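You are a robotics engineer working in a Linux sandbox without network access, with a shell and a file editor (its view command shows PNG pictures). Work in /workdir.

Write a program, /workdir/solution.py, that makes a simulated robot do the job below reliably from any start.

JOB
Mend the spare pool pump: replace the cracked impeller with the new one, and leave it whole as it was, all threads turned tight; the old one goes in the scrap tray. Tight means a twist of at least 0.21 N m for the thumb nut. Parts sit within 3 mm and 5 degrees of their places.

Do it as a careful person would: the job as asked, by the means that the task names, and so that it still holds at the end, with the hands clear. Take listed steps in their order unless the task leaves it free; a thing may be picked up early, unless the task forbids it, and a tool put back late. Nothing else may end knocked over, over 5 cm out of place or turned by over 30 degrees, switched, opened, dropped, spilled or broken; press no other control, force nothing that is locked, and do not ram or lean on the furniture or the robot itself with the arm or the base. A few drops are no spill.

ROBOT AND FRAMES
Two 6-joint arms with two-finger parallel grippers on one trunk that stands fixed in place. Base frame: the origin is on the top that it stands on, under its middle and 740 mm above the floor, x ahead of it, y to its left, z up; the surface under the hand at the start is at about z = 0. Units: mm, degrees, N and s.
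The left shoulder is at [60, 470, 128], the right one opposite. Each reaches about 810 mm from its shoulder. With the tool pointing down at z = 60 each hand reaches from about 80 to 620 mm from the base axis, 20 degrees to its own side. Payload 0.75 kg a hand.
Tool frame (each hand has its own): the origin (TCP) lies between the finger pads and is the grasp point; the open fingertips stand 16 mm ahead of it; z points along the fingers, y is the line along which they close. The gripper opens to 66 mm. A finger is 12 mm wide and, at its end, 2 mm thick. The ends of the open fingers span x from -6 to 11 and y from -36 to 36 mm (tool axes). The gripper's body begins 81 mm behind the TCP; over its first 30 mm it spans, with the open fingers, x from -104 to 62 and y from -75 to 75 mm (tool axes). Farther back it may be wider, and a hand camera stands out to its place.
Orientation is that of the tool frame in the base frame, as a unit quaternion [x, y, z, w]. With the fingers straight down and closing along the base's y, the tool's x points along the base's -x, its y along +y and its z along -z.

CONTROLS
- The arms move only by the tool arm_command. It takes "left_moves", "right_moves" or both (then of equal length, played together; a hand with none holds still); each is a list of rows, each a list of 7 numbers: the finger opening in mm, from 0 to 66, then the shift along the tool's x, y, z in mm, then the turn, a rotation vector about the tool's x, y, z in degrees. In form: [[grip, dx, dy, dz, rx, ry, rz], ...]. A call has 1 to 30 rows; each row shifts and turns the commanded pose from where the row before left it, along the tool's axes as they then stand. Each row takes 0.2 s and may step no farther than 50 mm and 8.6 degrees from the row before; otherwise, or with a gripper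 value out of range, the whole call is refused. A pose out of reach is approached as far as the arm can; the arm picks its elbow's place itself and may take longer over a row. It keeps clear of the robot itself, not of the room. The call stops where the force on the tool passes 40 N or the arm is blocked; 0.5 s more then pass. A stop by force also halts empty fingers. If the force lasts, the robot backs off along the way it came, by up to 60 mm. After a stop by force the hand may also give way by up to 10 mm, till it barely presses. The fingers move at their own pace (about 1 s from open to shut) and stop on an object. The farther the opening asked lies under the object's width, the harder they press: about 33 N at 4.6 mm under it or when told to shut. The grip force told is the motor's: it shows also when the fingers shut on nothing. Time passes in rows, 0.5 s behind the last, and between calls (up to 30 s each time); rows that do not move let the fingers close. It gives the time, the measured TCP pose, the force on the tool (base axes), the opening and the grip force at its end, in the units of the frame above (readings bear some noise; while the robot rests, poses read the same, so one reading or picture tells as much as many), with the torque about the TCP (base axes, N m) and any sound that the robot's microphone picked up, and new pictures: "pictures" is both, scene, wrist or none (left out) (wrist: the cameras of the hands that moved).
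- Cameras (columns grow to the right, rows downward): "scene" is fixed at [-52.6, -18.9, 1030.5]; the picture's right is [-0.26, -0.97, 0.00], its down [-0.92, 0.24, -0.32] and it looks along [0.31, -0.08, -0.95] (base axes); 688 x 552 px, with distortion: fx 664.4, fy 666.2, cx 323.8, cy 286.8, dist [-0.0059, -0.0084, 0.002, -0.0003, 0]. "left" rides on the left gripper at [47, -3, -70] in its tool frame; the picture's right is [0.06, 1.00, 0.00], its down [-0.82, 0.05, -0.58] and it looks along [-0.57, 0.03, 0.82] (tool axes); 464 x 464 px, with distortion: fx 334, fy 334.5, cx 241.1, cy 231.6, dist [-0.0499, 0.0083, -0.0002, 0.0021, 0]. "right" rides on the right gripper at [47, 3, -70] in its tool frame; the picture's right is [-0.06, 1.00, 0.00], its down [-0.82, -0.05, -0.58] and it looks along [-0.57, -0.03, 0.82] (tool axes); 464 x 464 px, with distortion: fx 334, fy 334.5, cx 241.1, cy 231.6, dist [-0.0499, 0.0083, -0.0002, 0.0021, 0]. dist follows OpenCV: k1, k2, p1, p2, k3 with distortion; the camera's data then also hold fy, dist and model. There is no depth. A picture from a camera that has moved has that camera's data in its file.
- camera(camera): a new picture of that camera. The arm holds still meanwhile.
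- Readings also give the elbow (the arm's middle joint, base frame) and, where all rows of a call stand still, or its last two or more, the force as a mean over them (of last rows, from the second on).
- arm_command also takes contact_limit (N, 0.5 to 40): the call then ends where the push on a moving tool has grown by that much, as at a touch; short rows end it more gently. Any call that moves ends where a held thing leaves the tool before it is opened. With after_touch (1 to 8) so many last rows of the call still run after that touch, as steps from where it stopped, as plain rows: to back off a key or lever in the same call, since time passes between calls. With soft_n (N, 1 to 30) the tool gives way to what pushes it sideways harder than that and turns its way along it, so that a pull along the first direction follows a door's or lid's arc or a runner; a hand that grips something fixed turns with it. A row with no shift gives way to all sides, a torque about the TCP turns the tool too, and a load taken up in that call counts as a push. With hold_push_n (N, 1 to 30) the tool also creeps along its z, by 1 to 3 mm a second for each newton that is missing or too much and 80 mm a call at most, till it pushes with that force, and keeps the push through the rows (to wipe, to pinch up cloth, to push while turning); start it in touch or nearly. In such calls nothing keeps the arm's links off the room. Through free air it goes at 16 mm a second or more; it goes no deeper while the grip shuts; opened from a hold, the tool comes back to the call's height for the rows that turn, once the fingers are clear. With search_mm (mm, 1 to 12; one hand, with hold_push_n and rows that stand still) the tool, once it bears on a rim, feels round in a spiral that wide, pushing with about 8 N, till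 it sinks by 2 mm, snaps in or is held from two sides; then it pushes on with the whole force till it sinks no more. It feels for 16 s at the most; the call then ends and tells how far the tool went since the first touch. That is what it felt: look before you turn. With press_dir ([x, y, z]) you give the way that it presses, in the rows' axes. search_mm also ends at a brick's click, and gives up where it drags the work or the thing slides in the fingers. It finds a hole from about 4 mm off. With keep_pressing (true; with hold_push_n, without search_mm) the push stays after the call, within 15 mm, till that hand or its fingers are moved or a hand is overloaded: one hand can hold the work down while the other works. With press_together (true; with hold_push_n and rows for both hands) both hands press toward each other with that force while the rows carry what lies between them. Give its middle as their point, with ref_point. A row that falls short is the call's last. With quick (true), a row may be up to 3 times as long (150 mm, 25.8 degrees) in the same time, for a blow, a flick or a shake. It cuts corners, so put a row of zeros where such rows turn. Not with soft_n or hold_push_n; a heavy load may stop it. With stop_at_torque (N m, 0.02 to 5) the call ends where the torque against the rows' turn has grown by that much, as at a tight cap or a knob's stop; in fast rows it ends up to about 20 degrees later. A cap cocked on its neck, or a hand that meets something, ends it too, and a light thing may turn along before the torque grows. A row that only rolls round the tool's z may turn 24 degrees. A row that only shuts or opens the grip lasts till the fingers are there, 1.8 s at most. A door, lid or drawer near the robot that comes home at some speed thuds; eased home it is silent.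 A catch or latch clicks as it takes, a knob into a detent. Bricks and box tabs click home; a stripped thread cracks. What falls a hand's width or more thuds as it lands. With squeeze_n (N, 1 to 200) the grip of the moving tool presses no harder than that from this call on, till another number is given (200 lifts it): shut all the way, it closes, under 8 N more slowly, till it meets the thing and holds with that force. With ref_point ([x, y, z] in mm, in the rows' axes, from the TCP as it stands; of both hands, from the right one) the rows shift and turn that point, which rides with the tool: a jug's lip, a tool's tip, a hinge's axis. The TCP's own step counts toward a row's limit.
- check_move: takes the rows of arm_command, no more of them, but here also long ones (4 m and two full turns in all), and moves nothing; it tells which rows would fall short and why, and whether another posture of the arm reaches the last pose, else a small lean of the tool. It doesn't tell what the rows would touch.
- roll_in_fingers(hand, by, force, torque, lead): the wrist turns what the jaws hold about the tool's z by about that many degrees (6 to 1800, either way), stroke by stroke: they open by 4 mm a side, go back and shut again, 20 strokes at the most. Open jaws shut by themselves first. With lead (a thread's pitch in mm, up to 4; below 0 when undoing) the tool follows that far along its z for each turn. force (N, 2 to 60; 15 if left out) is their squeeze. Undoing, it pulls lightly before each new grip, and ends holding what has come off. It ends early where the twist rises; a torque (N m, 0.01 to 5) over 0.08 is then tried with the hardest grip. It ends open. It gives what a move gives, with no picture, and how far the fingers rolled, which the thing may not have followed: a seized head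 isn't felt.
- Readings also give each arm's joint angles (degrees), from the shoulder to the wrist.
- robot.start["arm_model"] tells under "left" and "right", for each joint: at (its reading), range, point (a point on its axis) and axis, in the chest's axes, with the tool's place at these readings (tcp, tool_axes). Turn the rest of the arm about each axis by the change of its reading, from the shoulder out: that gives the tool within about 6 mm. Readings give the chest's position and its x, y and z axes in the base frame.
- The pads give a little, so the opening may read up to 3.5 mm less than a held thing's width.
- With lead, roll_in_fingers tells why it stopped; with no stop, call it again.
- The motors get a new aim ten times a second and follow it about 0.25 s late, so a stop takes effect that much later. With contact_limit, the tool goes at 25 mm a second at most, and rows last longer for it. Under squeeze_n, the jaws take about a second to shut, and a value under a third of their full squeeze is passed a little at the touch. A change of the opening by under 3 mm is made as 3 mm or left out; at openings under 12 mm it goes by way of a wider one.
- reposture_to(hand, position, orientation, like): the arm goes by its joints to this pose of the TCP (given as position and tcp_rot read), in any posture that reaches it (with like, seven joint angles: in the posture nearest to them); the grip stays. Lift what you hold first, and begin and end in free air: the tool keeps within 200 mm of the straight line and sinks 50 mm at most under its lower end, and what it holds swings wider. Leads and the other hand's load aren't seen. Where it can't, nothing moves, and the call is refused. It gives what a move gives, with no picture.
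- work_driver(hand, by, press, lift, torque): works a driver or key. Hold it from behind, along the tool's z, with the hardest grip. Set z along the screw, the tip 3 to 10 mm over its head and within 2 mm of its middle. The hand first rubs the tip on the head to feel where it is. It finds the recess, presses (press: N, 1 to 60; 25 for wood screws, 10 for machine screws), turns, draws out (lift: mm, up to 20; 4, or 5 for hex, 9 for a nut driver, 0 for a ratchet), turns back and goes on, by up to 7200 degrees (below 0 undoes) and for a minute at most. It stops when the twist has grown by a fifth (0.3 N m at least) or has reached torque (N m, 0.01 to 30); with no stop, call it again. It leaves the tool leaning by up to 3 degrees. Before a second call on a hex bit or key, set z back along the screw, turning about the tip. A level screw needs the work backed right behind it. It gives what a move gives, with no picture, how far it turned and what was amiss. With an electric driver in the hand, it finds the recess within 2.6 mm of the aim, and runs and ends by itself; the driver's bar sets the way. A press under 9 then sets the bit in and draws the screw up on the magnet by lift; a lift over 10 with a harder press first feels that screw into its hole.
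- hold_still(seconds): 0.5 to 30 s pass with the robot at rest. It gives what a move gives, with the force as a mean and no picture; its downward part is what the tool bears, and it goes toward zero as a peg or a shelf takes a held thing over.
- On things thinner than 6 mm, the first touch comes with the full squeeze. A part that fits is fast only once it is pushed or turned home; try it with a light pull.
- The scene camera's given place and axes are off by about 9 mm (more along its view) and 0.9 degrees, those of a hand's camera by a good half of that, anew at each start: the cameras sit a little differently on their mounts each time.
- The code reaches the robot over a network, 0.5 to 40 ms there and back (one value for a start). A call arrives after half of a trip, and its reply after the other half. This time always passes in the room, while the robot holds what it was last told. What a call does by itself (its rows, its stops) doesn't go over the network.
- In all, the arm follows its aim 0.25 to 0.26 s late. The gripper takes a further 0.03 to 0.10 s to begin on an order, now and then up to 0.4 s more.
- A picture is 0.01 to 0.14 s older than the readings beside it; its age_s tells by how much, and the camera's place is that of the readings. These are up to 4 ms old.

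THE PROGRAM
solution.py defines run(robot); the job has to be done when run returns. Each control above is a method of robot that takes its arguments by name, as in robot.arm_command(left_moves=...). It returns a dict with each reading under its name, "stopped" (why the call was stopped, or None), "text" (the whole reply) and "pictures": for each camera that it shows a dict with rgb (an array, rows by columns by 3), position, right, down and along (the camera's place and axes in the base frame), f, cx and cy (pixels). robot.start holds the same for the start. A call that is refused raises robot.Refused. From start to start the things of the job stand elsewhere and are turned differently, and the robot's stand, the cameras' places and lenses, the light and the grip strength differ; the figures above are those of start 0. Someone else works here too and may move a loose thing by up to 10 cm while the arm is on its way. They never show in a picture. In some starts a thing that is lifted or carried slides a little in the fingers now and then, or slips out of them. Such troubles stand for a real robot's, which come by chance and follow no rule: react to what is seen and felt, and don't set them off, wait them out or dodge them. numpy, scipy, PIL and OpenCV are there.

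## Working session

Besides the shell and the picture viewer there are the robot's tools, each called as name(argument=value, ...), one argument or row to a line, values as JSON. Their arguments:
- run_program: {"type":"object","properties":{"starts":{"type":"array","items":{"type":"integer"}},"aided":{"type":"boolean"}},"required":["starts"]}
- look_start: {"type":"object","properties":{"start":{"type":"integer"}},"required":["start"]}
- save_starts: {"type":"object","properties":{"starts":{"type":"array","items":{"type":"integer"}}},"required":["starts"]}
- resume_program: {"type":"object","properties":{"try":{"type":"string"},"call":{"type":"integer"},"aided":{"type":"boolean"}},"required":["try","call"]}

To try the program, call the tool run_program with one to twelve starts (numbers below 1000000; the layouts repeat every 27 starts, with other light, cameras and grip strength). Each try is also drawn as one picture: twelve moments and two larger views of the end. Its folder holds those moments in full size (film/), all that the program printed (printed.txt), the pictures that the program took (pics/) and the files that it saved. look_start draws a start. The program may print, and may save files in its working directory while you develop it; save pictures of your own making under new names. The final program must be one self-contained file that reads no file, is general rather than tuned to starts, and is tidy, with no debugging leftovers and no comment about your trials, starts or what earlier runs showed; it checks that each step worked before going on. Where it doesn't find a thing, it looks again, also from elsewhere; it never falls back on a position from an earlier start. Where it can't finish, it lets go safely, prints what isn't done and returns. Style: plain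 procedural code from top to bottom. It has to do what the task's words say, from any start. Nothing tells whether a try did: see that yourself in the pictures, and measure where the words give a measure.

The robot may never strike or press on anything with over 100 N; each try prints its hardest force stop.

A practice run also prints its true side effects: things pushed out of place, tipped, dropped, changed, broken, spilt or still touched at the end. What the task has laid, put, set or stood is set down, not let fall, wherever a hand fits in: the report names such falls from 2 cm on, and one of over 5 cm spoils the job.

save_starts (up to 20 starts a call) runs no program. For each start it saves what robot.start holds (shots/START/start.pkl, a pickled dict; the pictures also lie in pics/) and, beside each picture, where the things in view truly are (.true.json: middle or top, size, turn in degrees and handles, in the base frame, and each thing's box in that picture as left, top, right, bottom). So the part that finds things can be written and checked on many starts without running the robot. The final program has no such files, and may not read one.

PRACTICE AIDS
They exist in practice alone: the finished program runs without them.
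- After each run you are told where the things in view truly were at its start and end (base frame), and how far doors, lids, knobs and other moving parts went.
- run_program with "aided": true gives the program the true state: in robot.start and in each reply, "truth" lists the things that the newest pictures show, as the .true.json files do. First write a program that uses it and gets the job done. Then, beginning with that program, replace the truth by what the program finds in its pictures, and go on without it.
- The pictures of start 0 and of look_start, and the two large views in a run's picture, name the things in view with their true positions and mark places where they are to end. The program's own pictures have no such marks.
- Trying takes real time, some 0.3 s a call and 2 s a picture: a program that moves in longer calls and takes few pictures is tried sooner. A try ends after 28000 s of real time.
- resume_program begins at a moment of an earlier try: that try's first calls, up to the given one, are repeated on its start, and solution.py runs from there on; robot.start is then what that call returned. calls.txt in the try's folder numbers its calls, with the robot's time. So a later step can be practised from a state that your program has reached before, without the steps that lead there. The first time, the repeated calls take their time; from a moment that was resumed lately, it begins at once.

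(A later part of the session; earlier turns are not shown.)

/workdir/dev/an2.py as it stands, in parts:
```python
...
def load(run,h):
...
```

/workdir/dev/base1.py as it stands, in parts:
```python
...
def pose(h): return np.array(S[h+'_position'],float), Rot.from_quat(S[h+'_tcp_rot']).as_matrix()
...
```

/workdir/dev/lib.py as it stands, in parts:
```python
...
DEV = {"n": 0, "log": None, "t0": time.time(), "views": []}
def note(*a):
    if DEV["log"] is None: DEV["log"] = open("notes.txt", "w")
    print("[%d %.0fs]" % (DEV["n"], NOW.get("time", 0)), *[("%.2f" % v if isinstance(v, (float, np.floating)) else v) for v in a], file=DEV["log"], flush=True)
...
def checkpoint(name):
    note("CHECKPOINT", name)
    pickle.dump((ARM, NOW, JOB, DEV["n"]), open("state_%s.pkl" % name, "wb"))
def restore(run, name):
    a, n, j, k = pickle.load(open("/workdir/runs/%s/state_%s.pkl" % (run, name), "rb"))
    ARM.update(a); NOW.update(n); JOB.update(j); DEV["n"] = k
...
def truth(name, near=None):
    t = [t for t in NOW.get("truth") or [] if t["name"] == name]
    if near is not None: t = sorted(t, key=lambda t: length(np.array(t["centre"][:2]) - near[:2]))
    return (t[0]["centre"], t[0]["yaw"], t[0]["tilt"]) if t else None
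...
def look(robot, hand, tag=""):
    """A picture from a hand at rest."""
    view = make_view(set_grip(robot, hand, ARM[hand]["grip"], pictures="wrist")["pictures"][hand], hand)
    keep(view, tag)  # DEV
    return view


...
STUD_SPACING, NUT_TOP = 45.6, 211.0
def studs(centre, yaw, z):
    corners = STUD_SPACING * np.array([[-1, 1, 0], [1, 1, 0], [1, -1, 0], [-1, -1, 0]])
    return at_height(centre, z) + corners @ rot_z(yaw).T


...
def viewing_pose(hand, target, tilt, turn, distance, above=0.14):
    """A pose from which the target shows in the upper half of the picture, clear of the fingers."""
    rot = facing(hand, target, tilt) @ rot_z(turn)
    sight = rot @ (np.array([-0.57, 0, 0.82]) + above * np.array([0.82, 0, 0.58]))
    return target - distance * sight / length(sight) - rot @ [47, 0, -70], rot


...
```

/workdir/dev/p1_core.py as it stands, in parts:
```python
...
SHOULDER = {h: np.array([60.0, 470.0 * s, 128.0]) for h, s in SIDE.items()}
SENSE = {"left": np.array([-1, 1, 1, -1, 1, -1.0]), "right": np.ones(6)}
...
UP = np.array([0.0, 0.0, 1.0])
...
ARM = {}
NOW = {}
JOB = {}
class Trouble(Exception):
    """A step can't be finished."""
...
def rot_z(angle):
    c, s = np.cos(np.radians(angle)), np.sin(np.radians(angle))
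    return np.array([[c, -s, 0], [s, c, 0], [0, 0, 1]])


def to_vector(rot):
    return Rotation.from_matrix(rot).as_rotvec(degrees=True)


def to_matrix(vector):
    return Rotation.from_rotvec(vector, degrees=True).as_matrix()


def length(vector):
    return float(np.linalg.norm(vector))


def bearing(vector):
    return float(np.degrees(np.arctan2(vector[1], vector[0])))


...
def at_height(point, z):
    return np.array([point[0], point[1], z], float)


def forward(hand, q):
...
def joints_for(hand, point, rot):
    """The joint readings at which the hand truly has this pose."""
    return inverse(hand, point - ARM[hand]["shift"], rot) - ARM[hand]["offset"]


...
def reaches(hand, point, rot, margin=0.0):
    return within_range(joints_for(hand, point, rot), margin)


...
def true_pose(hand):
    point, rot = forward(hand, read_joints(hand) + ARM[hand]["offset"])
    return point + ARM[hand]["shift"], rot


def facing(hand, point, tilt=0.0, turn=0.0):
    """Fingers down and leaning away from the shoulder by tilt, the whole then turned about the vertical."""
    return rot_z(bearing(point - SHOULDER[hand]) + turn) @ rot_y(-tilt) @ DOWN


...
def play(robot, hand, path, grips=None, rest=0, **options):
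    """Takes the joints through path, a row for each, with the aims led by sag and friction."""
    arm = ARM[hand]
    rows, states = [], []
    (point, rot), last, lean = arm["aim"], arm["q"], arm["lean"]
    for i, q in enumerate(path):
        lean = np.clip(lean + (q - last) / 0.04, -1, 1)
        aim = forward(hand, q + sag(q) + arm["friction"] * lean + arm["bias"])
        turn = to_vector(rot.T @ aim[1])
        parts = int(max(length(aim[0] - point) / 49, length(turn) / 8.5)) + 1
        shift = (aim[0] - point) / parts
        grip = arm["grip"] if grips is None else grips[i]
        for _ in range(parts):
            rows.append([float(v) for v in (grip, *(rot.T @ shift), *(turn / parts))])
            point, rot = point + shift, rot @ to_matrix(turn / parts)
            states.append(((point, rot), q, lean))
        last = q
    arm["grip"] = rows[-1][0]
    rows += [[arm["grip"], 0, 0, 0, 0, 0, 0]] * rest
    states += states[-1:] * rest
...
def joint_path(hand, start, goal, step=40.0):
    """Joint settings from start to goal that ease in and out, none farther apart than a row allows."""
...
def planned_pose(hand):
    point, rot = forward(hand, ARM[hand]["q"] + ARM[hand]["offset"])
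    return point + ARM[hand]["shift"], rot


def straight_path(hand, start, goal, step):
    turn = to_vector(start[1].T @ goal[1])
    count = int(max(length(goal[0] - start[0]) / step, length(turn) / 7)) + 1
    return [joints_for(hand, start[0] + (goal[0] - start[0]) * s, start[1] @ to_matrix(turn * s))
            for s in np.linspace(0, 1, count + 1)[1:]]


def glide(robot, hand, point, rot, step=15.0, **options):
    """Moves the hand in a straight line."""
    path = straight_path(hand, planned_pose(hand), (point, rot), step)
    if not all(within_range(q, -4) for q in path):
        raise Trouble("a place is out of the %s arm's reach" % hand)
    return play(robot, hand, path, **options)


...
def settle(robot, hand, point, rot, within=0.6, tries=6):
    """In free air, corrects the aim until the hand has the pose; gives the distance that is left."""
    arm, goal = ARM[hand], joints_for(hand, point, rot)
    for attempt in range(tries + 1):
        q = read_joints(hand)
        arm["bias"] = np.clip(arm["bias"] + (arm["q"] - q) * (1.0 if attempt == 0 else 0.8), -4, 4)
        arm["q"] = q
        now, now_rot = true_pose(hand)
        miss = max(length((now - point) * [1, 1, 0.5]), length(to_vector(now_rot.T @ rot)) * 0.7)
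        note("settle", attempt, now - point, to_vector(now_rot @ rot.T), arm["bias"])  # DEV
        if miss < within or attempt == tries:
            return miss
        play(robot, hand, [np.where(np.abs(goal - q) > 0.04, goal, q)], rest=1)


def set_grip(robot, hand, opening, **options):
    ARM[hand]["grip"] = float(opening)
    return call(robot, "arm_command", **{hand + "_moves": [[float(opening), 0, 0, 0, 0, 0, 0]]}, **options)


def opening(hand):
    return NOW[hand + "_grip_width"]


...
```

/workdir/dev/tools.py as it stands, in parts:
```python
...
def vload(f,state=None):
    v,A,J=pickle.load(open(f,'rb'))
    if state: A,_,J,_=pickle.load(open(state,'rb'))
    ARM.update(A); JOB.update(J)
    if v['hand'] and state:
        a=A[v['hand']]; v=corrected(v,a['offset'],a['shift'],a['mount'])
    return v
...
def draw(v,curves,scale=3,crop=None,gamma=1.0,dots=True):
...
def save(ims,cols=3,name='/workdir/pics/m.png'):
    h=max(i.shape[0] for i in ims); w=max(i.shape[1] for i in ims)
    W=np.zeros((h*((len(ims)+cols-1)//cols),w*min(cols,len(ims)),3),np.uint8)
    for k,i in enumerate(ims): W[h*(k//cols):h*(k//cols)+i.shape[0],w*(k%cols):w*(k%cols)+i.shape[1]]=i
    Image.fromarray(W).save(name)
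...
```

```bash
cd /workdir; cat dev/p2_calib.py; cat dev/p0_dev.py; cat dev/build.sh; cat dev/tools.py; cat dev/mont.py; cat dev/t1.py; cat dev/t2.py
```

```text
# ---------------------------------------------------------------- cameras

def make_view(picture, hand=None):
    """A picture with its camera's data; that of a hand also with the arm's readings and corrections."""
    u, _, vt = np.linalg.svd(np.array([picture["right"], picture["down"], picture["along"]], float).T)
    view = {"rgb": np.asarray(picture["rgb"]), "at": np.array(picture["position"], float), "rot": u @ vt,
            "lens": np.array([[picture["f"], 0, picture["cx"]], [0, picture.get("fy", picture["f"]), picture["cy"]],
                              [0, 0, 1]], float),
            "dist": np.array(picture.get("dist", np.zeros(5)), float), "hand": hand}
    if hand:
        view["q"], view["opening"] = read_joints(hand), opening(hand)
        point, rot = forward(hand, view["q"])
        view["read_at"], view["read_rot"] = rot.T @ (view["at"] - point), rot.T @ view["rot"]
        view = corrected(view, ARM[hand]["offset"], ARM[hand]["shift"], ARM[hand]["mount"])
    return view


def corrected(view, offset, shift, mount):
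    point, rot = forward(view["hand"], view["q"] + offset)
    return dict(view, tcp=point + shift, tool=rot, at=point + shift + rot @ (view["read_at"] + mount[:3]),
                rot=rot @ to_matrix(mount[3:]) @ view["read_rot"])


def look(robot, hand, tag=""):
    """A picture from a hand at rest."""
    view = make_view(set_grip(robot, hand, ARM[hand]["grip"], pictures="wrist")["pictures"][hand], hand)
    keep(view, tag)  # DEV
    return view


def project(view, points):
    local = (np.asarray(points, float) - view["at"]) @ view["rot"]
    depth = np.maximum(local[..., 2], 1e-3)
    x, y = np.clip(local[..., 0] / depth, -2, 2), np.clip(local[..., 1] / depth, -2, 2)
    k1, k2, p1, p2, k3 = view["dist"]
    r2 = x * x + y * y
    radial = 1 + r2 * (k1 + r2 * (k2 + r2 * k3))
    bent = np.stack([x * radial + 2 * p1 * x * y + p2 * (r2 + 2 * x * x),
                     y * radial + p1 * (r2 + 2 * y * y) + 2 * p2 * x * y], -1)
    return bent * np.diag(view["lens"])[:2] + view["lens"][:2, 2]


def rays(view, pixels):
    flat = cv2.undistortPoints(np.array(pixels, float).reshape(-1, 1, 2), view["lens"], view["dist"])[:, 0]
    return np.c_[flat, np.ones(len(flat))] @ view["rot"].T


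def on_level(view, pixels, z):
    """Where the pixels' rays meet the level z."""
    ray = rays(view, pixels)
    return view["at"] + ray * ((z - view["at"][2]) / np.minimum(ray[:, 2:], -1e-3))


def sample(image, pixels):
    return map_coordinates(image, [pixels[..., 1], pixels[..., 0]], order=1, mode="nearest")


def inside(view, pixels, border=2):
    rows, columns = view["rgb"].shape[:2]
    return np.all((pixels >= border) & (pixels <= [columns - 1 - border, rows - 1 - border]), -1)


def brightness(view):
    return view["rgb"].astype(np.float32).mean(2)


def redness(view):
    rgb = cv2.GaussianBlur(view["rgb"].astype(np.float32), (0, 0), 0.7)
    return (rgb[..., 0] - np.maximum(rgb[..., 1], rgb[..., 2])) / (rgb[..., 0] + 25)


def nut_holes(view):
    """The pixels at the middle of the holes in the red nuts' tops."""
    red = gaussian_filter(view["rgb"][..., 0].astype(np.float32) - view["rgb"][..., 1:].max(2), 0.6)
    filled = cv2.morphologyEx(red, cv2.MORPH_CLOSE, cv2.getStructuringElement(cv2.MORPH_ELLIPSE, (31, 31)))
    count, labels, stats, _ = cv2.connectedComponentsWithStats(((red < 0.6 * filled) & (filled > 45)).astype(np.uint8))
    is_red, found = redness(view) > 0.33, []
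    for label in range(1, count):
        left, top, width, height, area = stats[label]
        if not 12 < area < 700 or max(width, height) > 32:
            continue
        hole = cv2.dilate((labels == label).astype(np.uint8), np.ones((5, 5), np.uint8))
        ring = cv2.dilate(hole, np.ones((5, 5), np.uint8)) > hole
        level = np.median(red[ring])
        if is_red[ring].mean() < 0.97 or np.percentile(red[ring], 4) < 0.75 * level or \
                not inside(view, np.array([[left, top], [left + width, top + height]]), 3).all():
            continue
        weight = np.clip((0.85 * level - red) / (0.3 * level), 0, 1) * hole
        rows, columns = np.nonzero(weight)
        found.append(np.average(np.c_[columns, rows], axis=0, weights=weight[rows, columns]))
    return np.array(found).reshape(-1, 2)


# ---------------------------------------------------------------- calibration

STUD_SPACING, NUT_TOP = 45.6, 211.0


def studs(centre, yaw, z):
    corners = STUD_SPACING * np.array([[-1, 1, 0], [1, 1, 0], [1, -1, 0], [-1, -1, 0]])
    return at_height(centre, z) + corners @ rot_z(yaw).T


def finger_corner(side, width):
    return np.array([-1.52, side * (width / 2 - 0.1), FINGERTIP])


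def finger_corners(views):
    """The pixels of the open fingertips' far corners, from the outline that all views have in common."""
    view = views[0]
    grey = gaussian_filter(np.log(np.max([brightness(v) for v in views], axis=0) + 15), 0.7)
    slope = np.gradient(grey)
    found = []
    for side in (-1, 1):
        corner = finger_corner(side, view["opening"])
        tip, inner = corner + [10, 0, 0], corner + [-3.5, 0.8 * side, -25]
        pixels = project(view, view["tcp"] + np.array([corner, tip, inner]) @ view["tool"].T)
        edges = []
        for end in pixels[1:]:
            along = (end - pixels[0]) / length(end - pixels[0])
            outward = np.array([along[1], -along[0]]) * np.sign(-side * along[1])
            edges.append((pixels[0] + np.linspace(0.15, 0.8, 16)[:, None] * (end - pixels[0]), outward))
        shifts = np.stack(np.meshgrid(np.arange(-60, 61), np.arange(-60, 61)), -1).reshape(-1, 2)
        scores = []
        for points, outward in edges:
            rise = gaussian_filter(slope[1] * outward[0] + slope[0] * outward[1], 1.5)
            scores.append(np.sqrt(np.maximum(sample(rise, points + shifts[:, None]), 0)).mean(1))
        shift = shifts[np.argmax(scores[0] * scores[1])]
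        lines = []
        for points, outward in edges:
            steps = np.arange(-7, 7.01, 0.25)
            profile = sample(np.exp(grey), (points + shift)[:, None] + steps[:, None] * outward)
            low, high = profile[:, :4].mean(1, keepdims=True), profile[:, -4:].mean(1, keepdims=True)
            share = np.clip(((profile - low) / np.maximum(high - low, 1) - 0.25) / 0.5, 0, 1)
            crossing = points + shift + (7.125 - 0.25 * share.sum(1))[:, None] * outward
            dx, dy, x, y = cv2.fitLine(crossing.astype(np.float32), cv2.DIST_L1, 0, 1e-3, 1e-3).ravel()
            lines.append(np.cross([x, y, 1], [x + dx, y + dy, 1.0]))
        meeting = np.cross(*lines)
        found.append(meeting[:2] / meeting[2])
    return np.array(found)


def viewing_pose(hand, target, tilt, turn, distance, above=0.14):
    """A pose from which the target shows in the upper half of the picture, clear of the fingers."""
    rot = facing(hand, target, tilt) @ rot_z(turn)
    sight = rot @ (np.array([-0.57, 0, 0.82]) + above * np.array([0.82, 0, 0.58]))
    return target - distance * sight / length(sight) - rot @ [47, 0, -70], rot


def fit_arm(hand, views, corners, pump_known):
    """Fits the joints' offsets, the camera's mount and the pump's place to the nuts and fingertips seen."""
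    arm = ARM[hand]
    spread = np.r_[1, 0.4, 0.5, 3, 1.5, 3, [6] * 3, [6] * 3, [0.5] * 3, [1e-3 if pump_known else 200] * 3]

    def model(x):
        nuts = studs(JOB["pump"] + [x[15], x[16], 0], JOB["yaw"] + x[17], NUT_TOP)
        return [corrected(view, x[:6], x[6:9], x[9:15]) for view in views], nuts

    def misses(x, pairs):
        seen, nuts = model(x)
        out = [(project(view, nuts[which]) - pixels).ravel() for view, (which, pixels) in zip(seen, pairs)]
        if corners is not None:
            tips = np.array([finger_corner(side, views[0]["opening"]) for side in (-1, 1)])
            out.append((project(seen[0], seen[0]["tcp"] + tips @ seen[0]["tool"].T) - corners).ravel())
        return np.concatenate(out + [0.3 * x / spread])

    x = np.r_[arm["offset"], arm["shift"], arm["mount"], 0, 0, 0]
    for gate, scale in ((32, 8), (12, 1), (3, 0.4)):
        seen, nuts = model(x)
        pairs = []
        for view in seen:
            gaps = np.linalg.norm(on_level(view, view["holes"], NUT_TOP)[:, None] - nuts, axis=2) \
                if len(view["holes"]) else np.zeros((0, 4))
            near = gaps.min(1) < gate
            pairs.append((gaps.argmin(1)[near], view["holes"][near]))
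        x = least_squares(misses, x, args=(pairs,), loss="soft_l1", f_scale=scale, x_scale=np.minimum(spread, 5)).x
    count = sum(len(which) for which, _ in pairs)
    rest = misses(x, pairs)[:-len(x)]
    note("fit", hand, count, "off", x[:6], "shift", x[6:9], "mount", x[9:15], "pump", x[15:], "med", np.median(np.abs(rest)), "max", np.abs(rest).max(initial=0), "tips", rest[-4:])  # DEV
    arm["offset"], arm["shift"], arm["mount"] = x[:6], x[6:9], x[9:15]
    JOB["pump"], JOB["yaw"] = JOB["pump"] + [x[15], x[16], 0], JOB["yaw"] + x[17]
    return count, float(np.median(np.abs(rest))) if count else 99.0


def calibrate(robot, hand, pump_known):
    """Looks at the four nuts from several sides and learns where this hand and its camera truly are."""
    views = []
    for tilt, turn, distance in ((10, 0, 215), (22, 55, 190), (5, 100, 190), (0, 35, 175), (28, 0, 180),
                                 (0, -35, 175), (5, -100, 190), (22, -55, 190), (12, 0, 175)):
        for extra in np.arange(0, 50, 2.5):
            point, rot = viewing_pose(hand, at_height(JOB["pump"], NUT_TOP), tilt + extra, turn, distance)
            point[2] = max(point[2], 268)
            if reaches(hand, point, rot, 2):
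                swing(robot, hand, point, rot)
                views.append(look(robot, hand, "calib"))
                views[-1]["holes"] = nut_holes(views[-1])
                break
        if len(views) == 1:
            fit_arm(hand, views, None, pump_known)
    count, rest = fit_arm(hand, views, finger_corners(views), pump_known)
    if count < 14 or rest > 0.8:
        raise Trouble("the %s hand's camera can't make out the nuts" % hand)


# DEV-BEGIN
import pickle, time, os
np.set_printoptions(precision=2, suppress=True, linewidth=220)
DEV = {"n": 0, "log": None, "t0": time.time(), "views": []}
def note(*a):
    if DEV["log"] is None: DEV["log"] = open("notes.txt", "w")
    print("[%d %.0fs]" % (DEV["n"], NOW.get("time", 0)), *[("%.2f" % v if isinstance(v, (float, np.floating)) else v) for v in a], file=DEV["log"], flush=True)
def trace(control, arguments, reply):
    DEV["n"] += 1
    if reply.get("stopped"): note("STOPPED", control, reply["stopped"])
    extra = [l for l in reply.get("text", "").split("\n") if not l.startswith(("time:", "left_", "right_", "chest", "left joints", "right joints", "taken"))]
    if extra and not reply.get("stopped"): note("TEXT", control, " | ".join(extra)[:400])
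def checkpoint(name):
    note("CHECKPOINT", name)
    pickle.dump((ARM, NOW, JOB, DEV["n"]), open("state_%s.pkl" % name, "wb"))
def restore(run, name):
    a, n, j, k = pickle.load(open("/workdir/runs/%s/state_%s.pkl" % (run, name), "rb"))
    ARM.update(a); NOW.update(n); JOB.update(j); DEV["n"] = k
def keep(view, tag):
    os.makedirs("views", exist_ok=True)
    name = "%04d_%s" % (DEV["n"], tag)
    pickle.dump((dict(view, truth=NOW.get("truth")), ARM, JOB), open("views/%s.pkl" % name, "wb"))
def truth(name, near=None):
    t = [t for t in NOW.get("truth") or [] if t["name"] == name]
    if near is not None: t = sorted(t, key=lambda t: length(np.array(t["centre"][:2]) - near[:2]))
    return (t[0]["centre"], t[0]["yaw"], t[0]["tilt"]) if t else None
# DEV-END

#!/bin/bash
# build.sh tail.py : development build
cd /workdir/dev; cat p1_core.py p0_dev.py $(ls p[2-8]_*.py) > lib.py; cat lib.py $1 > ../solution.py; python3 -m py_compile ../solution.py; rm -rf ../__pycache__
import sys,glob; sys.path.insert(0,'/workdir/dev')
import lib
from lib import *
lib.note=lambda *a:print(*[("%.2f" % v if isinstance(v, (float, np.floating)) else v) for v in a])
from PIL import Image
def vload(f,state=None):
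    v,A,J=pickle.load(open(f,'rb'))
    if state: A,_,J,_=pickle.load(open(state,'rb'))
    ARM.update(A); JOB.update(J)
    if v['hand'] and state:
        a=A[v['hand']]; v=corrected(v,a['offset'],a['shift'],a['mount'])
    return v
def circ(c,r,z,n=72):
    t=np.linspace(0,2*np.pi,n); return at_height(c,z)+r*np.c_[np.cos(t),np.sin(t),0*t]
def draw(v,curves,scale=3,crop=None,gamma=1.0,dots=True):
    im=cv2.resize((255*(v['rgb']/255.)**gamma).astype(np.uint8),None,fx=scale,fy=scale,interpolation=cv2.INTER_CUBIC)
    cols=[(0,255,0),(0,255,255),(255,255,0),(255,0,255),(80,160,255),(255,128,0),(255,255,255)]
    for i,c in enumerate(curves):
        uv=(project(v,c)+0.5)*scale-0.5
        for u in uv:
            if np.all(np.abs(u)<5000): cv2.circle(im,(int(round(u[0])),int(round(u[1]))),1,cols[i%7],-1)
    if crop: im=im[crop[1]*scale:crop[3]*scale,crop[0]*scale:crop[2]*scale]
    return im
def save(ims,cols=3,name='/workdir/pics/m.png'):
    h=max(i.shape[0] for i in ims); w=max(i.shape[1] for i in ims)
    W=np.zeros((h*((len(ims)+cols-1)//cols),w*min(cols,len(ims)),3),np.uint8)
    for k,i in enumerate(ims): W[h*(k//cols):h*(k//cols)+i.shape[0],w*(k%cols):w*(k%cols)+i.shape[1]]=i
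    Image.fromarray(W).save(name)
def fitcirc(vs,c,r,z,gamma=0.5,win=3,img=None,arc=None):
    """refine r,z of a circle with known centre by edge strength over views"""
    G=[]
    for v in vs:
        g=gaussian_filter((img(v) if img else brightness(v)**gamma),0.8); G.append(np.hypot(*np.gradient(g)))
    best=[]
    for rr in r+np.arange(-win,win,0.2):
        for zz in z+np.arange(-win,win,0.2):
            best.append((sum(np.sqrt(sample(g,project(v,circ(c,rr,zz)))).mean() for v,g in zip(vs,G)),rr,zz))
    return np.array(max(best))
#!/usr/bin/env python3
import sys
from PIL import Image, ImageDraw
# mont.py out cols scale files... ; file may have :x0,y0,x1,y1 crop
out,cols,scale=sys.argv[1],int(sys.argv[2]),float(sys.argv[3])
ims=[]
for f in sys.argv[4:]:
    crop=None
    if ':' in f: f,c=f.split(':'); crop=tuple(map(int,c.split(',')))
    im=Image.open(f).convert('RGB')
    if crop: im=im.crop(crop)
    im=im.resize((int(im.width*scale),int(im.height*scale)),Image.LANCZOS)
    d=ImageDraw.Draw(im); t=f.split('/')[-1][:-4]; d.rectangle((0,0,6*len(t)+4,12),fill=(0,0,0)); d.text((2,0),t,fill=(255,255,0))
    ims.append(im)
w=max(i.width for i in ims); h=max(i.height for i in ims)
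W=Image.new('RGB',(w*min(cols,len(ims)),h*((len(ims)+cols-1)//cols)))
for k,i in enumerate(ims): W.paste(i,(w*(k%cols),h*(k//cols)))
W.save(out)
def roll(robot,h,deg,grip,pre=None,post=None,**kw):
    n=int(np.ceil(abs(deg)/24)); rows=[[grip,0,0,0,0,0,deg/n]]*n
    if pre is not None: rows=[[pre,0,0,0,0,0,0]]+rows
    if post is not None: rows=rows+[[post,0,0,0,0,0,0]]
    r=call(robot,'arm_command',**{h+'_moves':[[float(x) for x in r] for r in rows]},**kw)
    a=ARM[h]; a['aim']=(a['aim'][0],a['aim'][1]@rot_z(deg)); a['q']=a['q']+[0,0,0,0,0,deg*SENSE[h][5]]; a['grip']=rows[-1][0]
    return r
def run(robot):
    restore('009_start0','around'); NOW.update(robot.start)
    h='left'; c=JOB['pump']; N=studs(c,JOB['yaw'],NUT_TOP)
    p=N[0]+[0,0,1]; R=facing(h,p)
    glide(robot,h,p,R)
    roll(robot,h,165+ARM[h]['q'][5],40,post=0)
    for i in range(16):
        t=time.time()
        roll(robot,h,-330,0); note('turned',opening(h),true_pose(h)[0]-p,read_joints(h)[5],NOW[h+'_ft_force'],NOW[h+'_torque'])
        p0,R0=planned_pose(h); z0=true_pose(h)[0][2]
        glide(robot,h,p0+[0,0,6],R0,step=3); dz=true_pose(h)[0][2]-z0
        r=set_grip(robot,h,0,pictures='wrist'); v=make_view(r['pictures'][h],h); keep(v,'pull')
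        hole=nut_holes(v); t_=[t for t in NOW['truth'] if t['name']=='thumb nut' and length(np.array(t['centre'][:2])-p[:2])<20]
        note('   pull',dz,NOW[h+'_ft_force'],t_[0]['centre'],t_[0]['yaw'],t_[0]['tilt'],t_[0]['foot_top_z'],'real',time.time()-t)
        if dz>3.5: break
        p=p+[0,0,0.92]
        glide(robot,h,p,R0)
        roll(robot,h,330,40,pre=40,post=0)
    checkpoint('free')
    glide(robot,h,p0+[0,0,30],R0,step=5); look(robot,h,'up'); note(truth('thumb nut',p))
def roll(robot,h,deg,grip,pre=None,post=None,**kw):
    n=int(np.ceil(abs(deg)/24)); rows=[[grip,0,0,0,0,0,deg/n]]*n
    if pre is not None: rows=[[pre,0,0,0,0,0,0]]+rows
    if post is not None: rows=rows+[[post,0,0,0,0,0,0]]
    r=call(robot,'arm_command',**{h+'_moves':[[float(x) for x in r] for r in rows]},**kw)
    a=ARM[h]; a['aim']=(a['aim'][0],a['aim'][1]@rot_z(deg)); a['q']=a['q']+[0,0,0,0,0,deg*SENSE[h][5]]; a['grip']=rows[-1][0]
    return r
def run(robot):
    restore('009_start0','around'); NOW.update(robot.start)
    h='left'; c=JOB['pump']; N=studs(c,JOB['yaw'],NUT_TOP)
    p=N[0]+[0,0,1]; R=facing(h,p)
    glide(robot,h,p,R)
    def show(tag,pic=True):
        r=call(robot,'arm_command',left_moves=[[ARM[h]['grip'],0,0,0,0,0,0]]*3,**({'pictures':'wrist'} if pic else {}))
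        t_=[t for t in NOW['truth'] if t['name']=='thumb nut' and length(np.array(t['centre'][:2])-p[:2])<20]
        note(tag,'q7 %.1f lag %.1f'%(-read_joints(h)[5],-(ARM[h]['q'][5]-read_joints(h)[5])),'Tz',NOW[h+'_torque'][2],'w',opening(h),'gf',NOW[h+'_grip_force'],'yaw',t_[0]['yaw'] if pic else '')
    set_grip(robot,h,0); show('grip')
    for i in range(8): roll(robot,h,-2,0); show('undo',i%2)
    roll(robot,h,-60,0); show('undone')
    roll(robot,h,50,0); show('back')
    for i in range(24): roll(robot,h,3,0); show('do up',i%2)
    roll(robot,h,40,0); show('far')
    roll(robot,h,40,0); show('far')
    for i in range(10): roll(robot,h,-2,0); show('undo',i%2)
```

```bash
cd /workdir; ls runs/010_start0 runs/010_start0/views; cat runs/010_start0/notes.txt | tail -30; cat start0/pics/000_scene.true.json 2>/dev/null | head -50; ls start0/pics; python3 - <<'E'
import sys; sys.path.insert(0,'dev')
from tools import *
f=sorted(glob.glob('runs/010_start0/views/*_up.pkl'))[-1]
v=vload(f)
save([draw(v,[],2)],1)
E
```

```text
runs/010_start0:
calls.txt
film
film.png
notes.txt
pics
printed.txt
solution.py
state_free.pkl
views

runs/010_start0/views:
0039_pull.pkl
0044_pull.pkl
0049_pull.pkl
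0054_pull.pkl
0059_pull.pkl
0064_pull.pkl
0069_pull.pkl
0071_up.pkl
[37 59s] turned 28.20 [0.13 0.16 0.5 ] 163.82 [2.4, -5.8, 3.7] [0.07, -0.22, -0.13]
[39 61s]    pull 0.23 [-1.3, -2.1, -18.0] [232.0, 152.0, 202.0] -121.00 0 [193.0, 212.0] real 10.09
[42 70s] turned 28.20 [ 0.03  0.77 -1.3 ] 163.80 [-1.9, 1.9, 0.3] [-0.2, -0.37, -0.08]
[44 72s]    pull 0.19 [-2.2, 2.1, -18.9] [232.0, 152.0, 203.0] -154.00 0 [194.0, 213.0] real 9.88
[47 80s] turned 28.20 [-0.18  1.48 -1.53] 163.32 [1.5, -2.0, 2.8] [-0.1, -0.14, -0.12]
[49 82s]    pull 0.23 [-1.8, 3.1, -21.3] [232.0, 152.0, 204.0] 174.00 0 [195.0, 214.0] real 7.19
[52 91s] turned 27.90 [ 0.04  0.76 -1.54] 163.33 [0.6, -4.3, 3.3] [-0.08, -0.32, -0.06]
[54 93s]    pull 0.21 [-1.4, 2.8, -22.6] [232.0, 152.0, 205.0] 144.00 0 [196.0, 215.0] real 6.24
[57 101s] turned 27.90 [ 0.04  0.86 -1.57] 163.38 [0.1, -0.3, 0.0] [-0.13, -0.25, -0.06]
[59 103s]    pull 0.21 [-2.0, 2.6, -22.1] [232.0, 152.0, 206.0] 113.00 0 [197.0, 216.0] real 6.16
[62 112s] turned 27.90 [ 0.04  0.66 -1.71] 163.34 [2.2, -5.8, 3.2] [0.02, -0.12, -0.1]
[64 114s]    pull 0.22 [-2.6, 2.4, -23.3] [232.0, 152.0, 207.0] 83.00 0 [197.0, 217.0] real 6.19
[67 122s] turned 27.90 [ 0.16  0.44 -1.6 ] 163.53 [2.2, -4.5, 1.3] [-0.11, 0.03, -0.07]
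[69 124s]    pull 6.92 [0.5, -1.0, -3.7] [232.0, 152.0, 215.0] 52.00 1 [205.0, 224.0] real 5.71
[69 124s] CHECKPOINT free
[71 126s] ([232.0, 152.0, 238.0], 52.0, 1)
000_left.json
000_left.png
000_right.json
000_right.png
000_scene.json
000_scene.png
```

View /workdir/pics/m.png

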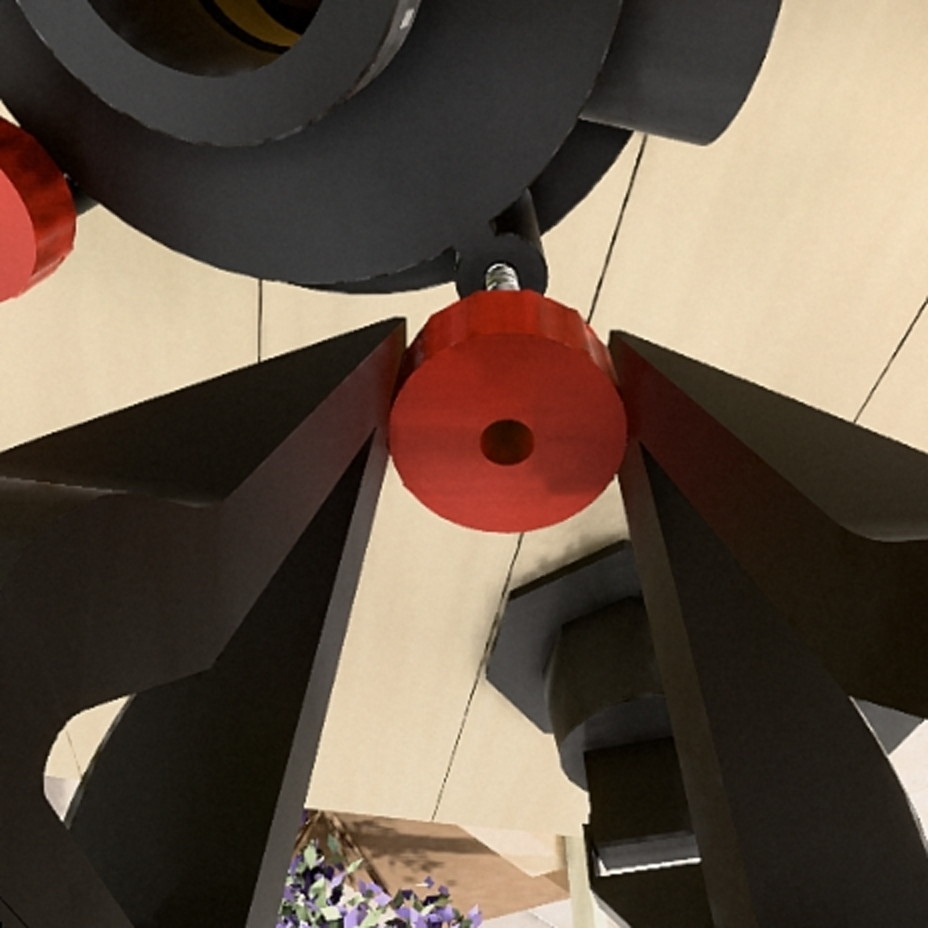

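View /workdir/start0/pics/000_scene.png

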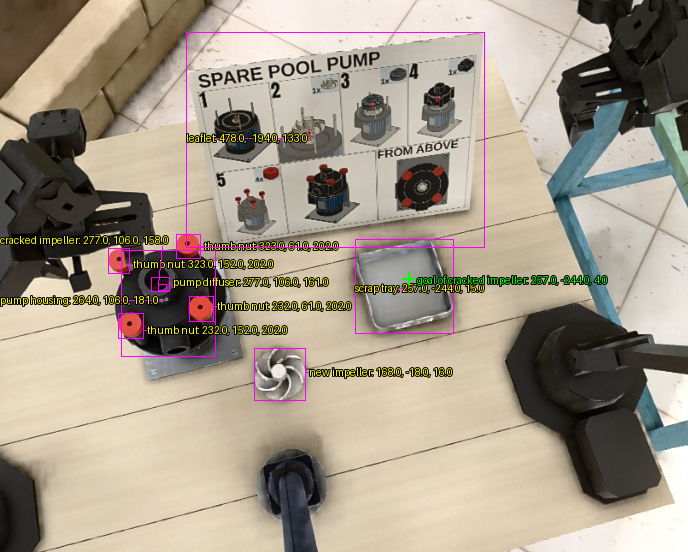

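```bash
cd /workdir; python3 - <<'E'
import json,glob,numpy as np
for s in range(27):
    T={}
    for f in glob.glob(f'shots/{s}/pics/*.true.json'):
        d=json.load(open(f))
        if isinstance(d,dict): d=d.get('things',d)
        for t in d: T.setdefault(t['name'],t)
    g=lambda n:(T[n]['centre'][:2],T[n].get('yaw')) if n in T else None
    p=g('pump diffuser'); n=g('new impeller')
    print(s,'pump',p,'new',n,'d=%.0f'%np.hypot(*(np.array(p[0])-n[0])) if p and n else '', 'tray',g('scrap tray'),'leaf',g('leaflet'),'old',g('cracked impeller') and g('cracked impeller')[1], [k for k in T if k not in('pump diffuser','new impeller','scrap tray','leaflet','cracked impeller','thumb nut','pump housing')])
print(json.dumps(T,indent=0)[:2500].replace('\n',' '))
E
```

```text
0 pump ([277.0, 106.0], -90.0) new ([168.0, -18.0], -116.0) d=165 tray ([257.0, -244.0], -90.0) leaf ([478.0, -194.0], -95.0) old -90.0 ['spare scrap']
1 pump ([348.0, 106.0], -90.0) new ([200.0, 110.0], 84.0) d=148 tray ([328.0, -244.0], -90.0) leaf None old None ['spare scrap']
2 pump None new ([264.0, -77.0], -75.0)  tray ([363.0, -279.0], -90.0) leaf ([609.0, -193.0], -83.0) old None ['spare scrap']
3 pump ([348.0, 106.0], -90.0) new ([212.0, -18.0], 155.0) d=184 tray ([328.0, -244.0], -90.0) leaf ([549.0, -198.0], -103.0) old None ['spare scrap']
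4 pump None new ([203.0, 17.0], -28.0)  tray ([363.0, -279.0], -90.0) leaf None old None ['spare scrap']
5 pump None new ([190.0, -68.0], -46.0)  tray ([328.0, -385.0], -90.0) leaf ([528.0, -317.0], -98.0) old None ['spare scrap']
6 pump None new ([111.0, -115.0], 162.0)  tray ([257.0, -315.0], -90.0) leaf ([492.0, -287.0], -82.0) old None ['spare scrap']
7 pump ([348.0, 106.0], -90.0) new ([268.0, -30.0], -119.0) d=158 tray ([328.0, -244.0], -90.0) leaf None old None ['spare scrap']
8 pump None new ([192.0, 2.0], 160.0)  tray ([363.0, -279.0], -90.0) leaf None old None ['spare scrap']
9 pump None new ([146.0, -81.0], 54.0)  tray ([328.0, -315.0], -90.0) leaf ([540.0, -297.0], -75.0) old None ['spare scrap']
10 pump ([348.0, 106.0], -90.0) new ([203.0, 47.0], 132.0) d=157 tray ([328.0, -244.0], -90.0) leaf None old -90.0 ['spare scrap']
11 pump None new ([192.0, -68.0], 140.0)  tray ([328.0, -244.0], -90.0) leaf ([525.0, -217.0], -77.0) old None ['spare scrap']
12 pump ([383.0, 71.0], -90.0) new ([213.0, -21.0], 158.0) d=193 tray ([363.0, -279.0], -90.0) leaf ([583.0, -225.0], -88.0) old None ['spare scrap']
13 pump ([348.0, 106.0], -90.0) new ([266.0, -64.0], -144.0) d=189 tray ([328.0, -244.0], -90.0) leaf None old -90.0 ['spare scrap']
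14 pump ([277.0, 106.0], -90.0) new ([134.0, -35.0], 39.0) d=201 tray ([257.0, -244.0], -90.0) leaf ([474.0, -154.0], -102.0) old -90.0 ['spare scrap']
15 pump ([348.0, -35.0], -90.0) new ([196.0, -232.0], 142.0) d=249 tray ([328.0, -385.0], -90.0) leaf ([578.0, -341.0], -98.0) old -90.0 ['spare scrap']
16 pump None new ([193.0, -25.0], 27.0)  tray ([328.0, -385.0], -90.0) leaf ([588.0, -332.0], -97.0) old None ['spare scrap']
17 pump ([348.0, 106.0], -90.0) new ([186.0, -24.0], 127.0) d=208 tray ([328.0, -244.0], -90.0) leaf None old None ['spare scrap']
18 pump ([348.0, 106.0], -90.0) new ([252.0, -17.0], -40.0) d=156 tray ([328.0, -244.0], -90.0) leaf None old None ['spare scrap']
19 pump ([348.0, 106.0], -90.0) new ([261.0, -7.0], 4.0) d=143 tray ([328.0, -244.0], -90.0) leaf ([556.0, -206.0], -102.0) old -90.0 ['spare scrap']
20 pump ([348.0, 35.0], -90.0) new ([234.0, -92.0], -32.0) d=171 tray ([328.0, -315.0], -90.0) leaf None old -90.0 ['spare scrap']
21 pump ([277.0, 35.0], -90.0) new ([187.0, -127.0], -74.0) d=185 tray ([257.0, -315.0], -90.0) leaf ([496.0, -283.0], -86.0) old None ['spare scrap']
22 pump None new ([154.0, -252.0], -21.0)  tray ([328.0, -385.0], -90.0) leaf ([564.0, -353.0], -83.0) old None ['spare scrap']
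23 pump None new ([185.0, 160.0], -172.0)  tray ([201.0, -197.0], -150.0) leaf ([578.0, -282.0], -93.0) old None ['spare scrap']
24 pump None new ([134.0, -64.0], -158.0)  tray ([257.0, -315.0], -90.0) leaf ([498.0, -201.0], -86.0) old None ['spare scrap']
25 pump ([348.0, 106.0], -90.0) new ([196.0, -21.0], 24.0) d=198 tray ([328.0, -244.0], -90.0) leaf ([547.0, -176.0], -107.0) old None ['spare scrap']
26 pump ([348.0, 106.0], -90.0) new ([167.0, -56.0], 142.0) d=243 tray ([328.0, -244.0], -90.0) leaf None old None ['spare scrap']
{ "new impeller": { "name": "new impeller", "centre": [ 167.0, -56.0, 16.0 ], "size": [ 80.0, 80.0, 31.0 ], "yaw": 142.0, "tilt": 0, "foot_top_z": [ 0.0, 31.0 ], "box": [ 251, 327, 296, 373 ] }, "pump diffuser": { "name": "pump diffuser", "centre": [ 348.0, 106.0, 161.0 ], "size": [ 92.0, 92.0, 46.0 ], "yaw": -90.0, "tilt": 0, "foot_top_z": [ 138.0, 184.0 ], "box": [ 151, 209, 166, 222 ] }, "pump housing": { "name": "pump housing", "centre": [ 334.0, 106.0, 181.0 ], "size": [ 109.0, 136.0, 86.0 ], "yaw": -90.0, "tilt": 0, "foot_top_z": [ 138.0, 224.0 ], "box": [ 132, 185, 204, 277 ] }, "thumb nut": { "name": "thumb nut", "centre": [ 303.0, 152.0, 202.0 ], "size": [ 30.0, 30.0, 19.0 ], "yaw": -90.0, "tilt": 0, "foot_top_z": [ 192.0, 211.0 ] }, "spare scrap": { "name": "spare scrap", "top": [ 328.0, -244.0, 4.0 ], "size": [ 124.0, 124.0 ], "yaw": -90.0 }, "scrap tray": { "name": "scrap tray", "centre": [ 328.0, -244.0, 15.0 ], "size": [ 130.0, 130.0, 30.0 ], "yaw": -90.0, "tilt": 0, "foot_top_z": [ 0.0, 30.0 ], "box": [ 342, 223, 416, 296 ] } }
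```

```bash
cd /workdir/dev; python3 - <<'E'
s=open('p1_core.py').read()
old=s[s.index("        turn = to_vector(rot.T @ aim[1])\n        parts"):s.index("        grip = arm[\"grip\"] if grips")]
new='''        shift, turn = aim[0] - point, to_vector(rot.T @ aim[1])
        parts = int(max(length(shift) / 49, length(turn) / 8.5)) + 1
        if length(shift) < 0.02 and length(turn[:2]) < 0.01:
            shift, turn, parts = np.zeros(3), np.round(turn * [0, 0, 1], 3), int(abs(turn[2]) / 23.9) + 1
        shift = shift / parts
'''
s=s.replace(old,new)
s=s.replace("(1.0 if attempt == 0 else 0.8)","(0.7 if attempt == 0 else 0.4)")
open('p1_core.py','w').write(s)
E
cat > p3_moves.py <<'E'

# ---------------------------------------------------------------- carrying

CLEAR_HEIGHT = 262.0


def raised(hand, point, rot, z):
    """The pose at the height z over a point, leaned outward as far as the arm needs."""
    across = np.cross(point - SHOULDER[hand], UP)
    for lean in np.arange(0, 60, 2.0):
        leaned = to_matrix(across / length(across) * lean) @ rot
        if reaches(hand, at_height(point, z), leaned):
            break
    return at_height(point, z), leaned


def travel(robot, hand, point, rot, clear=CLEAR_HEIGHT, **options):
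    """Goes straight up to the clear height, across, and straight down to the pose."""
    start, goal = planned_pose(hand), (point, rot)
    if not reaches(hand, point, rot, -4):
        raise Trouble("a place is out of the %s arm's reach" % hand)
    over_start, over_goal = (raised(hand, p, r, max(p[2], clear)) for p, r in (start, goal))
    path = straight_path(hand, start, over_start, 30) if start[0][2] < clear - 1 else []
    path += joint_path(hand, path[-1] if path else ARM[hand]["q"], joints_for(hand, *over_goal))
    if point[2] < clear - 1:
        path += straight_path(hand, over_goal, goal, 30)
    return play(robot, hand, path, **options)


def lag(hand):
    """How far the hand is held off its planned place."""
    return true_pose(hand)[0] - planned_pose(hand)[0]


def shift_by(robot, hand, shift, step=15.0, **options):
    point, rot = planned_pose(hand)
    return glide(robot, hand, point + shift, rot, step, **options)


def lower_to_touch(robot, hand, depth, press=3.0, step=3.0):
    """Goes down by depth, and on till the hand is held back by press; gives the height where it rests."""
    shift_by(robot, hand, -UP * depth, step)
    for _ in range(6):
        note("lower", true_pose(hand)[0], lag(hand), NOW[hand + "_ft_force"])  # DEV
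        if lag(hand)[2] > press or NOW["stopped"]:
            return true_pose(hand)[0][2]
        shift_by(robot, hand, -UP * 2.5, step)
    return None


def relax(robot, hand):
    """Takes the push off what the hand rests on."""
    point, rot = planned_pose(hand)
    glide(robot, hand, at_height(point, true_pose(hand)[0][2]), rot)


# ---------------------------------------------------------------- thumb nuts

NUT_OPEN = 42.0


def nut_stroke(hand, top):
    """The joint settings of the longest clockwise stroke that the hand has on a nut with its top at this point."""
    for lean in (0, 1.5, 3):
        rot = facing(hand, top, lean)
        if reaches(hand, top + 8 * UP, rot, -1):
            q = joints_for(hand, top + UP, rot)
            return [np.r_[q[:5], roll * SENSE[hand][5]] for roll in np.linspace(-165, 165, 15)]
    for half in range(64, 23, -4):
        for tilt in (16, 20, 24, 27):
            rots = [facing(hand, top, tilt, turn) for turn in np.linspace(half, -half, half // 4 + 1)]
            points = [top - 6 * UP - rot @ [3.5, 0, 7] for rot in rots]
            if all(reaches(hand, point + 7 * UP, rot, -1) for point, rot in zip(points, rots)):
                return [joints_for(hand, point, rot) for point, rot in zip(points, rots)]
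    raise Trouble("a nut is out of reach")


def stroke_angle(hand, stroke):
    rots = [forward(hand, q)[1] for q in stroke]
    return sum(length(to_vector(a.T @ b)) for a, b in zip(rots, rots[1:]))


def pose_of(hand, q):
    point, rot = forward(hand, q + ARM[hand]["offset"])
    return point + ARM[hand]["shift"], rot


def go_round_nut(robot, hand, top):
    """Brings the open fingers down round a nut, in the middle of their stroke."""
    stroke = nut_stroke(hand, top)
    point, rot = pose_of(hand, stroke[len(stroke) // 2])
    ARM[hand]["grip"] = NUT_OPEN
    travel(robot, hand, *raised(hand, point, rot, point[2] + 24))
    glide(robot, hand, point, rot, 8)
    settle(robot, hand, point, rot, 0.8, 3)


def unscrew(robot, hand, top):
    """Turns a nut back, stroke by stroke, till a light pull lifts it off its stud."""
    go_round_nut(robot, hand, top)
    turned, first = 0.0, True
    while turned < 3600:
        stroke = nut_stroke(hand, top + UP * turned / 360)
        back = stroke[len(stroke) // 2:] if first else stroke[:1] + stroke
        grips = [NUT_OPEN] * len(back) if first else [0] + [NUT_OPEN] * len(stroke)
        play(robot, hand, back + stroke[::-1], grips + [0] * len(stroke))
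        if not 25 < opening(hand) < 32:
            raise Trouble("the fingers lost a nut")
        turned, first, height = turned + stroke_angle(hand, stroke), False, true_pose(hand)[0][2]
        note("stroke", turned, opening(hand), lag(hand), NOW[hand + "_torque"], truth("thumb nut", top))  # DEV
        shift_by(robot, hand, UP * 6, 3)
        if true_pose(hand)[0][2] - height > 3:
            return turned
    raise Trouble("a nut doesn't come off")
E
cat > t3.py <<'E'
def run(robot):
    restore('008_start0','calib'); NOW.update(robot.start)
    h='left'; c=JOB['pump']; N=studs(c,JOB['yaw'],NUT_TOP)
    JOB['parked']=[]
    for i in range(4):
        if i==2:
            global nut_stroke
            keepf=nut_stroke
            def nut_stroke(hand,top):
                half,tilt=52,24
                rots = [facing(hand, top, tilt, turn) for turn in np.linspace(half, -half, half // 4 + 1)]
                points = [top - 6 * UP - rot @ [3.5, 0, 7] for rot in rots]
                return [joints_for(hand, point, rot) for point, rot in zip(points, rots)]
        if i==3: nut_stroke=keepf
        t=unscrew(robot,h,N[i]); note('free after',t)
        shift_by(robot,h,UP*15,5); v=look(robot,h,'held'); note(truth('thumb nut',N[i]))
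        p,R=planned_pose(h)
        spot=np.array([380.+(i//2)*60,300+(i%2)*60,20])
        Rs=rot_z(bearing(spot-SHOULDER[h])-bearing(R[:,0]*-1))@R
        travel(robot,h,spot+UP*10,Rs)
        z=lower_to_touch(robot,h,12); relax(robot,h)
        set_grip(robot,h,NUT_OPEN); note('set',z)
        shift_by(robot,h,UP*40,10); look(robot,h,'parked'); note(truth('thumb nut',spot))
        JOB['parked'].append(spot)
        checkpoint('nut%d'%i)
    for turn in (0,80,-80):
        travel(robot,h,*viewing_pose(h,at_height(c,200),10,turn,190)); look(robot,h,'housing')
    checkpoint('nutsoff')
E
./build.sh t3.py; cat ../runs/008_start0/notes.txt | tail -4
```

```text
[103 119s] settle 4 [ 0.51 -0.28 -1.45] [0.01 0.12 0.15] [ 0.02 -0.08 -0.05 -0.02  0.18 -0.14]
[104 120s] settle 5 [ 0.51  0.22 -1.14] [ 0.16  0.09 -0.42] [ 0.09 -0.16 -0.09 -0.05  0.17  0.26]
[105 120s] settle 6 [-0.08  0.69  0.25] [ 0.43 -0.09  0.23] [ 0.01 -0.27  0.12  0.22 -0.19  0.07]
[106 122s]    after descent [-0.47 -0.31  0.55]
```

resume_program(
  try="runs/008_start0",
  call=18,
  aided=true,
)

```text
start 0: the program ran to its end; ended at 482 s after 161 calls; force stops 0; side effects: none; picture: runs/012_start0/film.png
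truly, at the start (base frame, mm): new impeller middle [168.0, -18.0, 16.0], turned -116.0 degrees; pump diffuser middle [277.0, 106.0, 161.0], turned -90.0 degrees; pump housing middle [264.0, 106.0, 181.0], turned -90.0 degrees; thumb nut middle [232.0, 152.0, 202.0], turned -90.0 degrees; thumb nut middle [323.0, 152.0, 202.0], turned -90.0 degrees; thumb nut middle [232.0, 61.0, 202.0], turned -90.0 degrees; thumb nut middle [323.0, 61.0, 202.0], turned -90.0 degrees; cracked impeller middle [277.0, 106.0, 158.0], turned -90.0 degrees; spare scrap top [257.0, -244.0, 4.0], turned -90.0 degrees; scrap tray middle [257.0, -244.0, 15.0], turned -90.0 degrees; leaflet middle [478.0, -194.0, 133.0], turned -95.0 degrees
truly, at the end (base frame, mm): new impeller middle [168.0, -18.0, 16.0], turned -116.0 degrees; pump diffuser middle [277.0, 106.0, 161.0], turned -90.0 degrees; pump housing middle [264.0, 106.0, 181.0], turned -90.0 degrees; thumb nut middle [381.0, 294.0, 10.0], turned -73.0 degrees; thumb nut middle [435.0, 290.0, 10.0], turned -89.0 degrees; cracked impeller middle [277.0, 106.0, 158.0], turned -90.0 degrees; spare scrap top [257.0, -244.0, 4.0], turned -90.0 degrees; scrap tray middle [257.0, -244.0, 15.0], turned -90.0 degrees; leaflet middle [478.0, -194.0, 133.0], turned -95.0 degrees
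```

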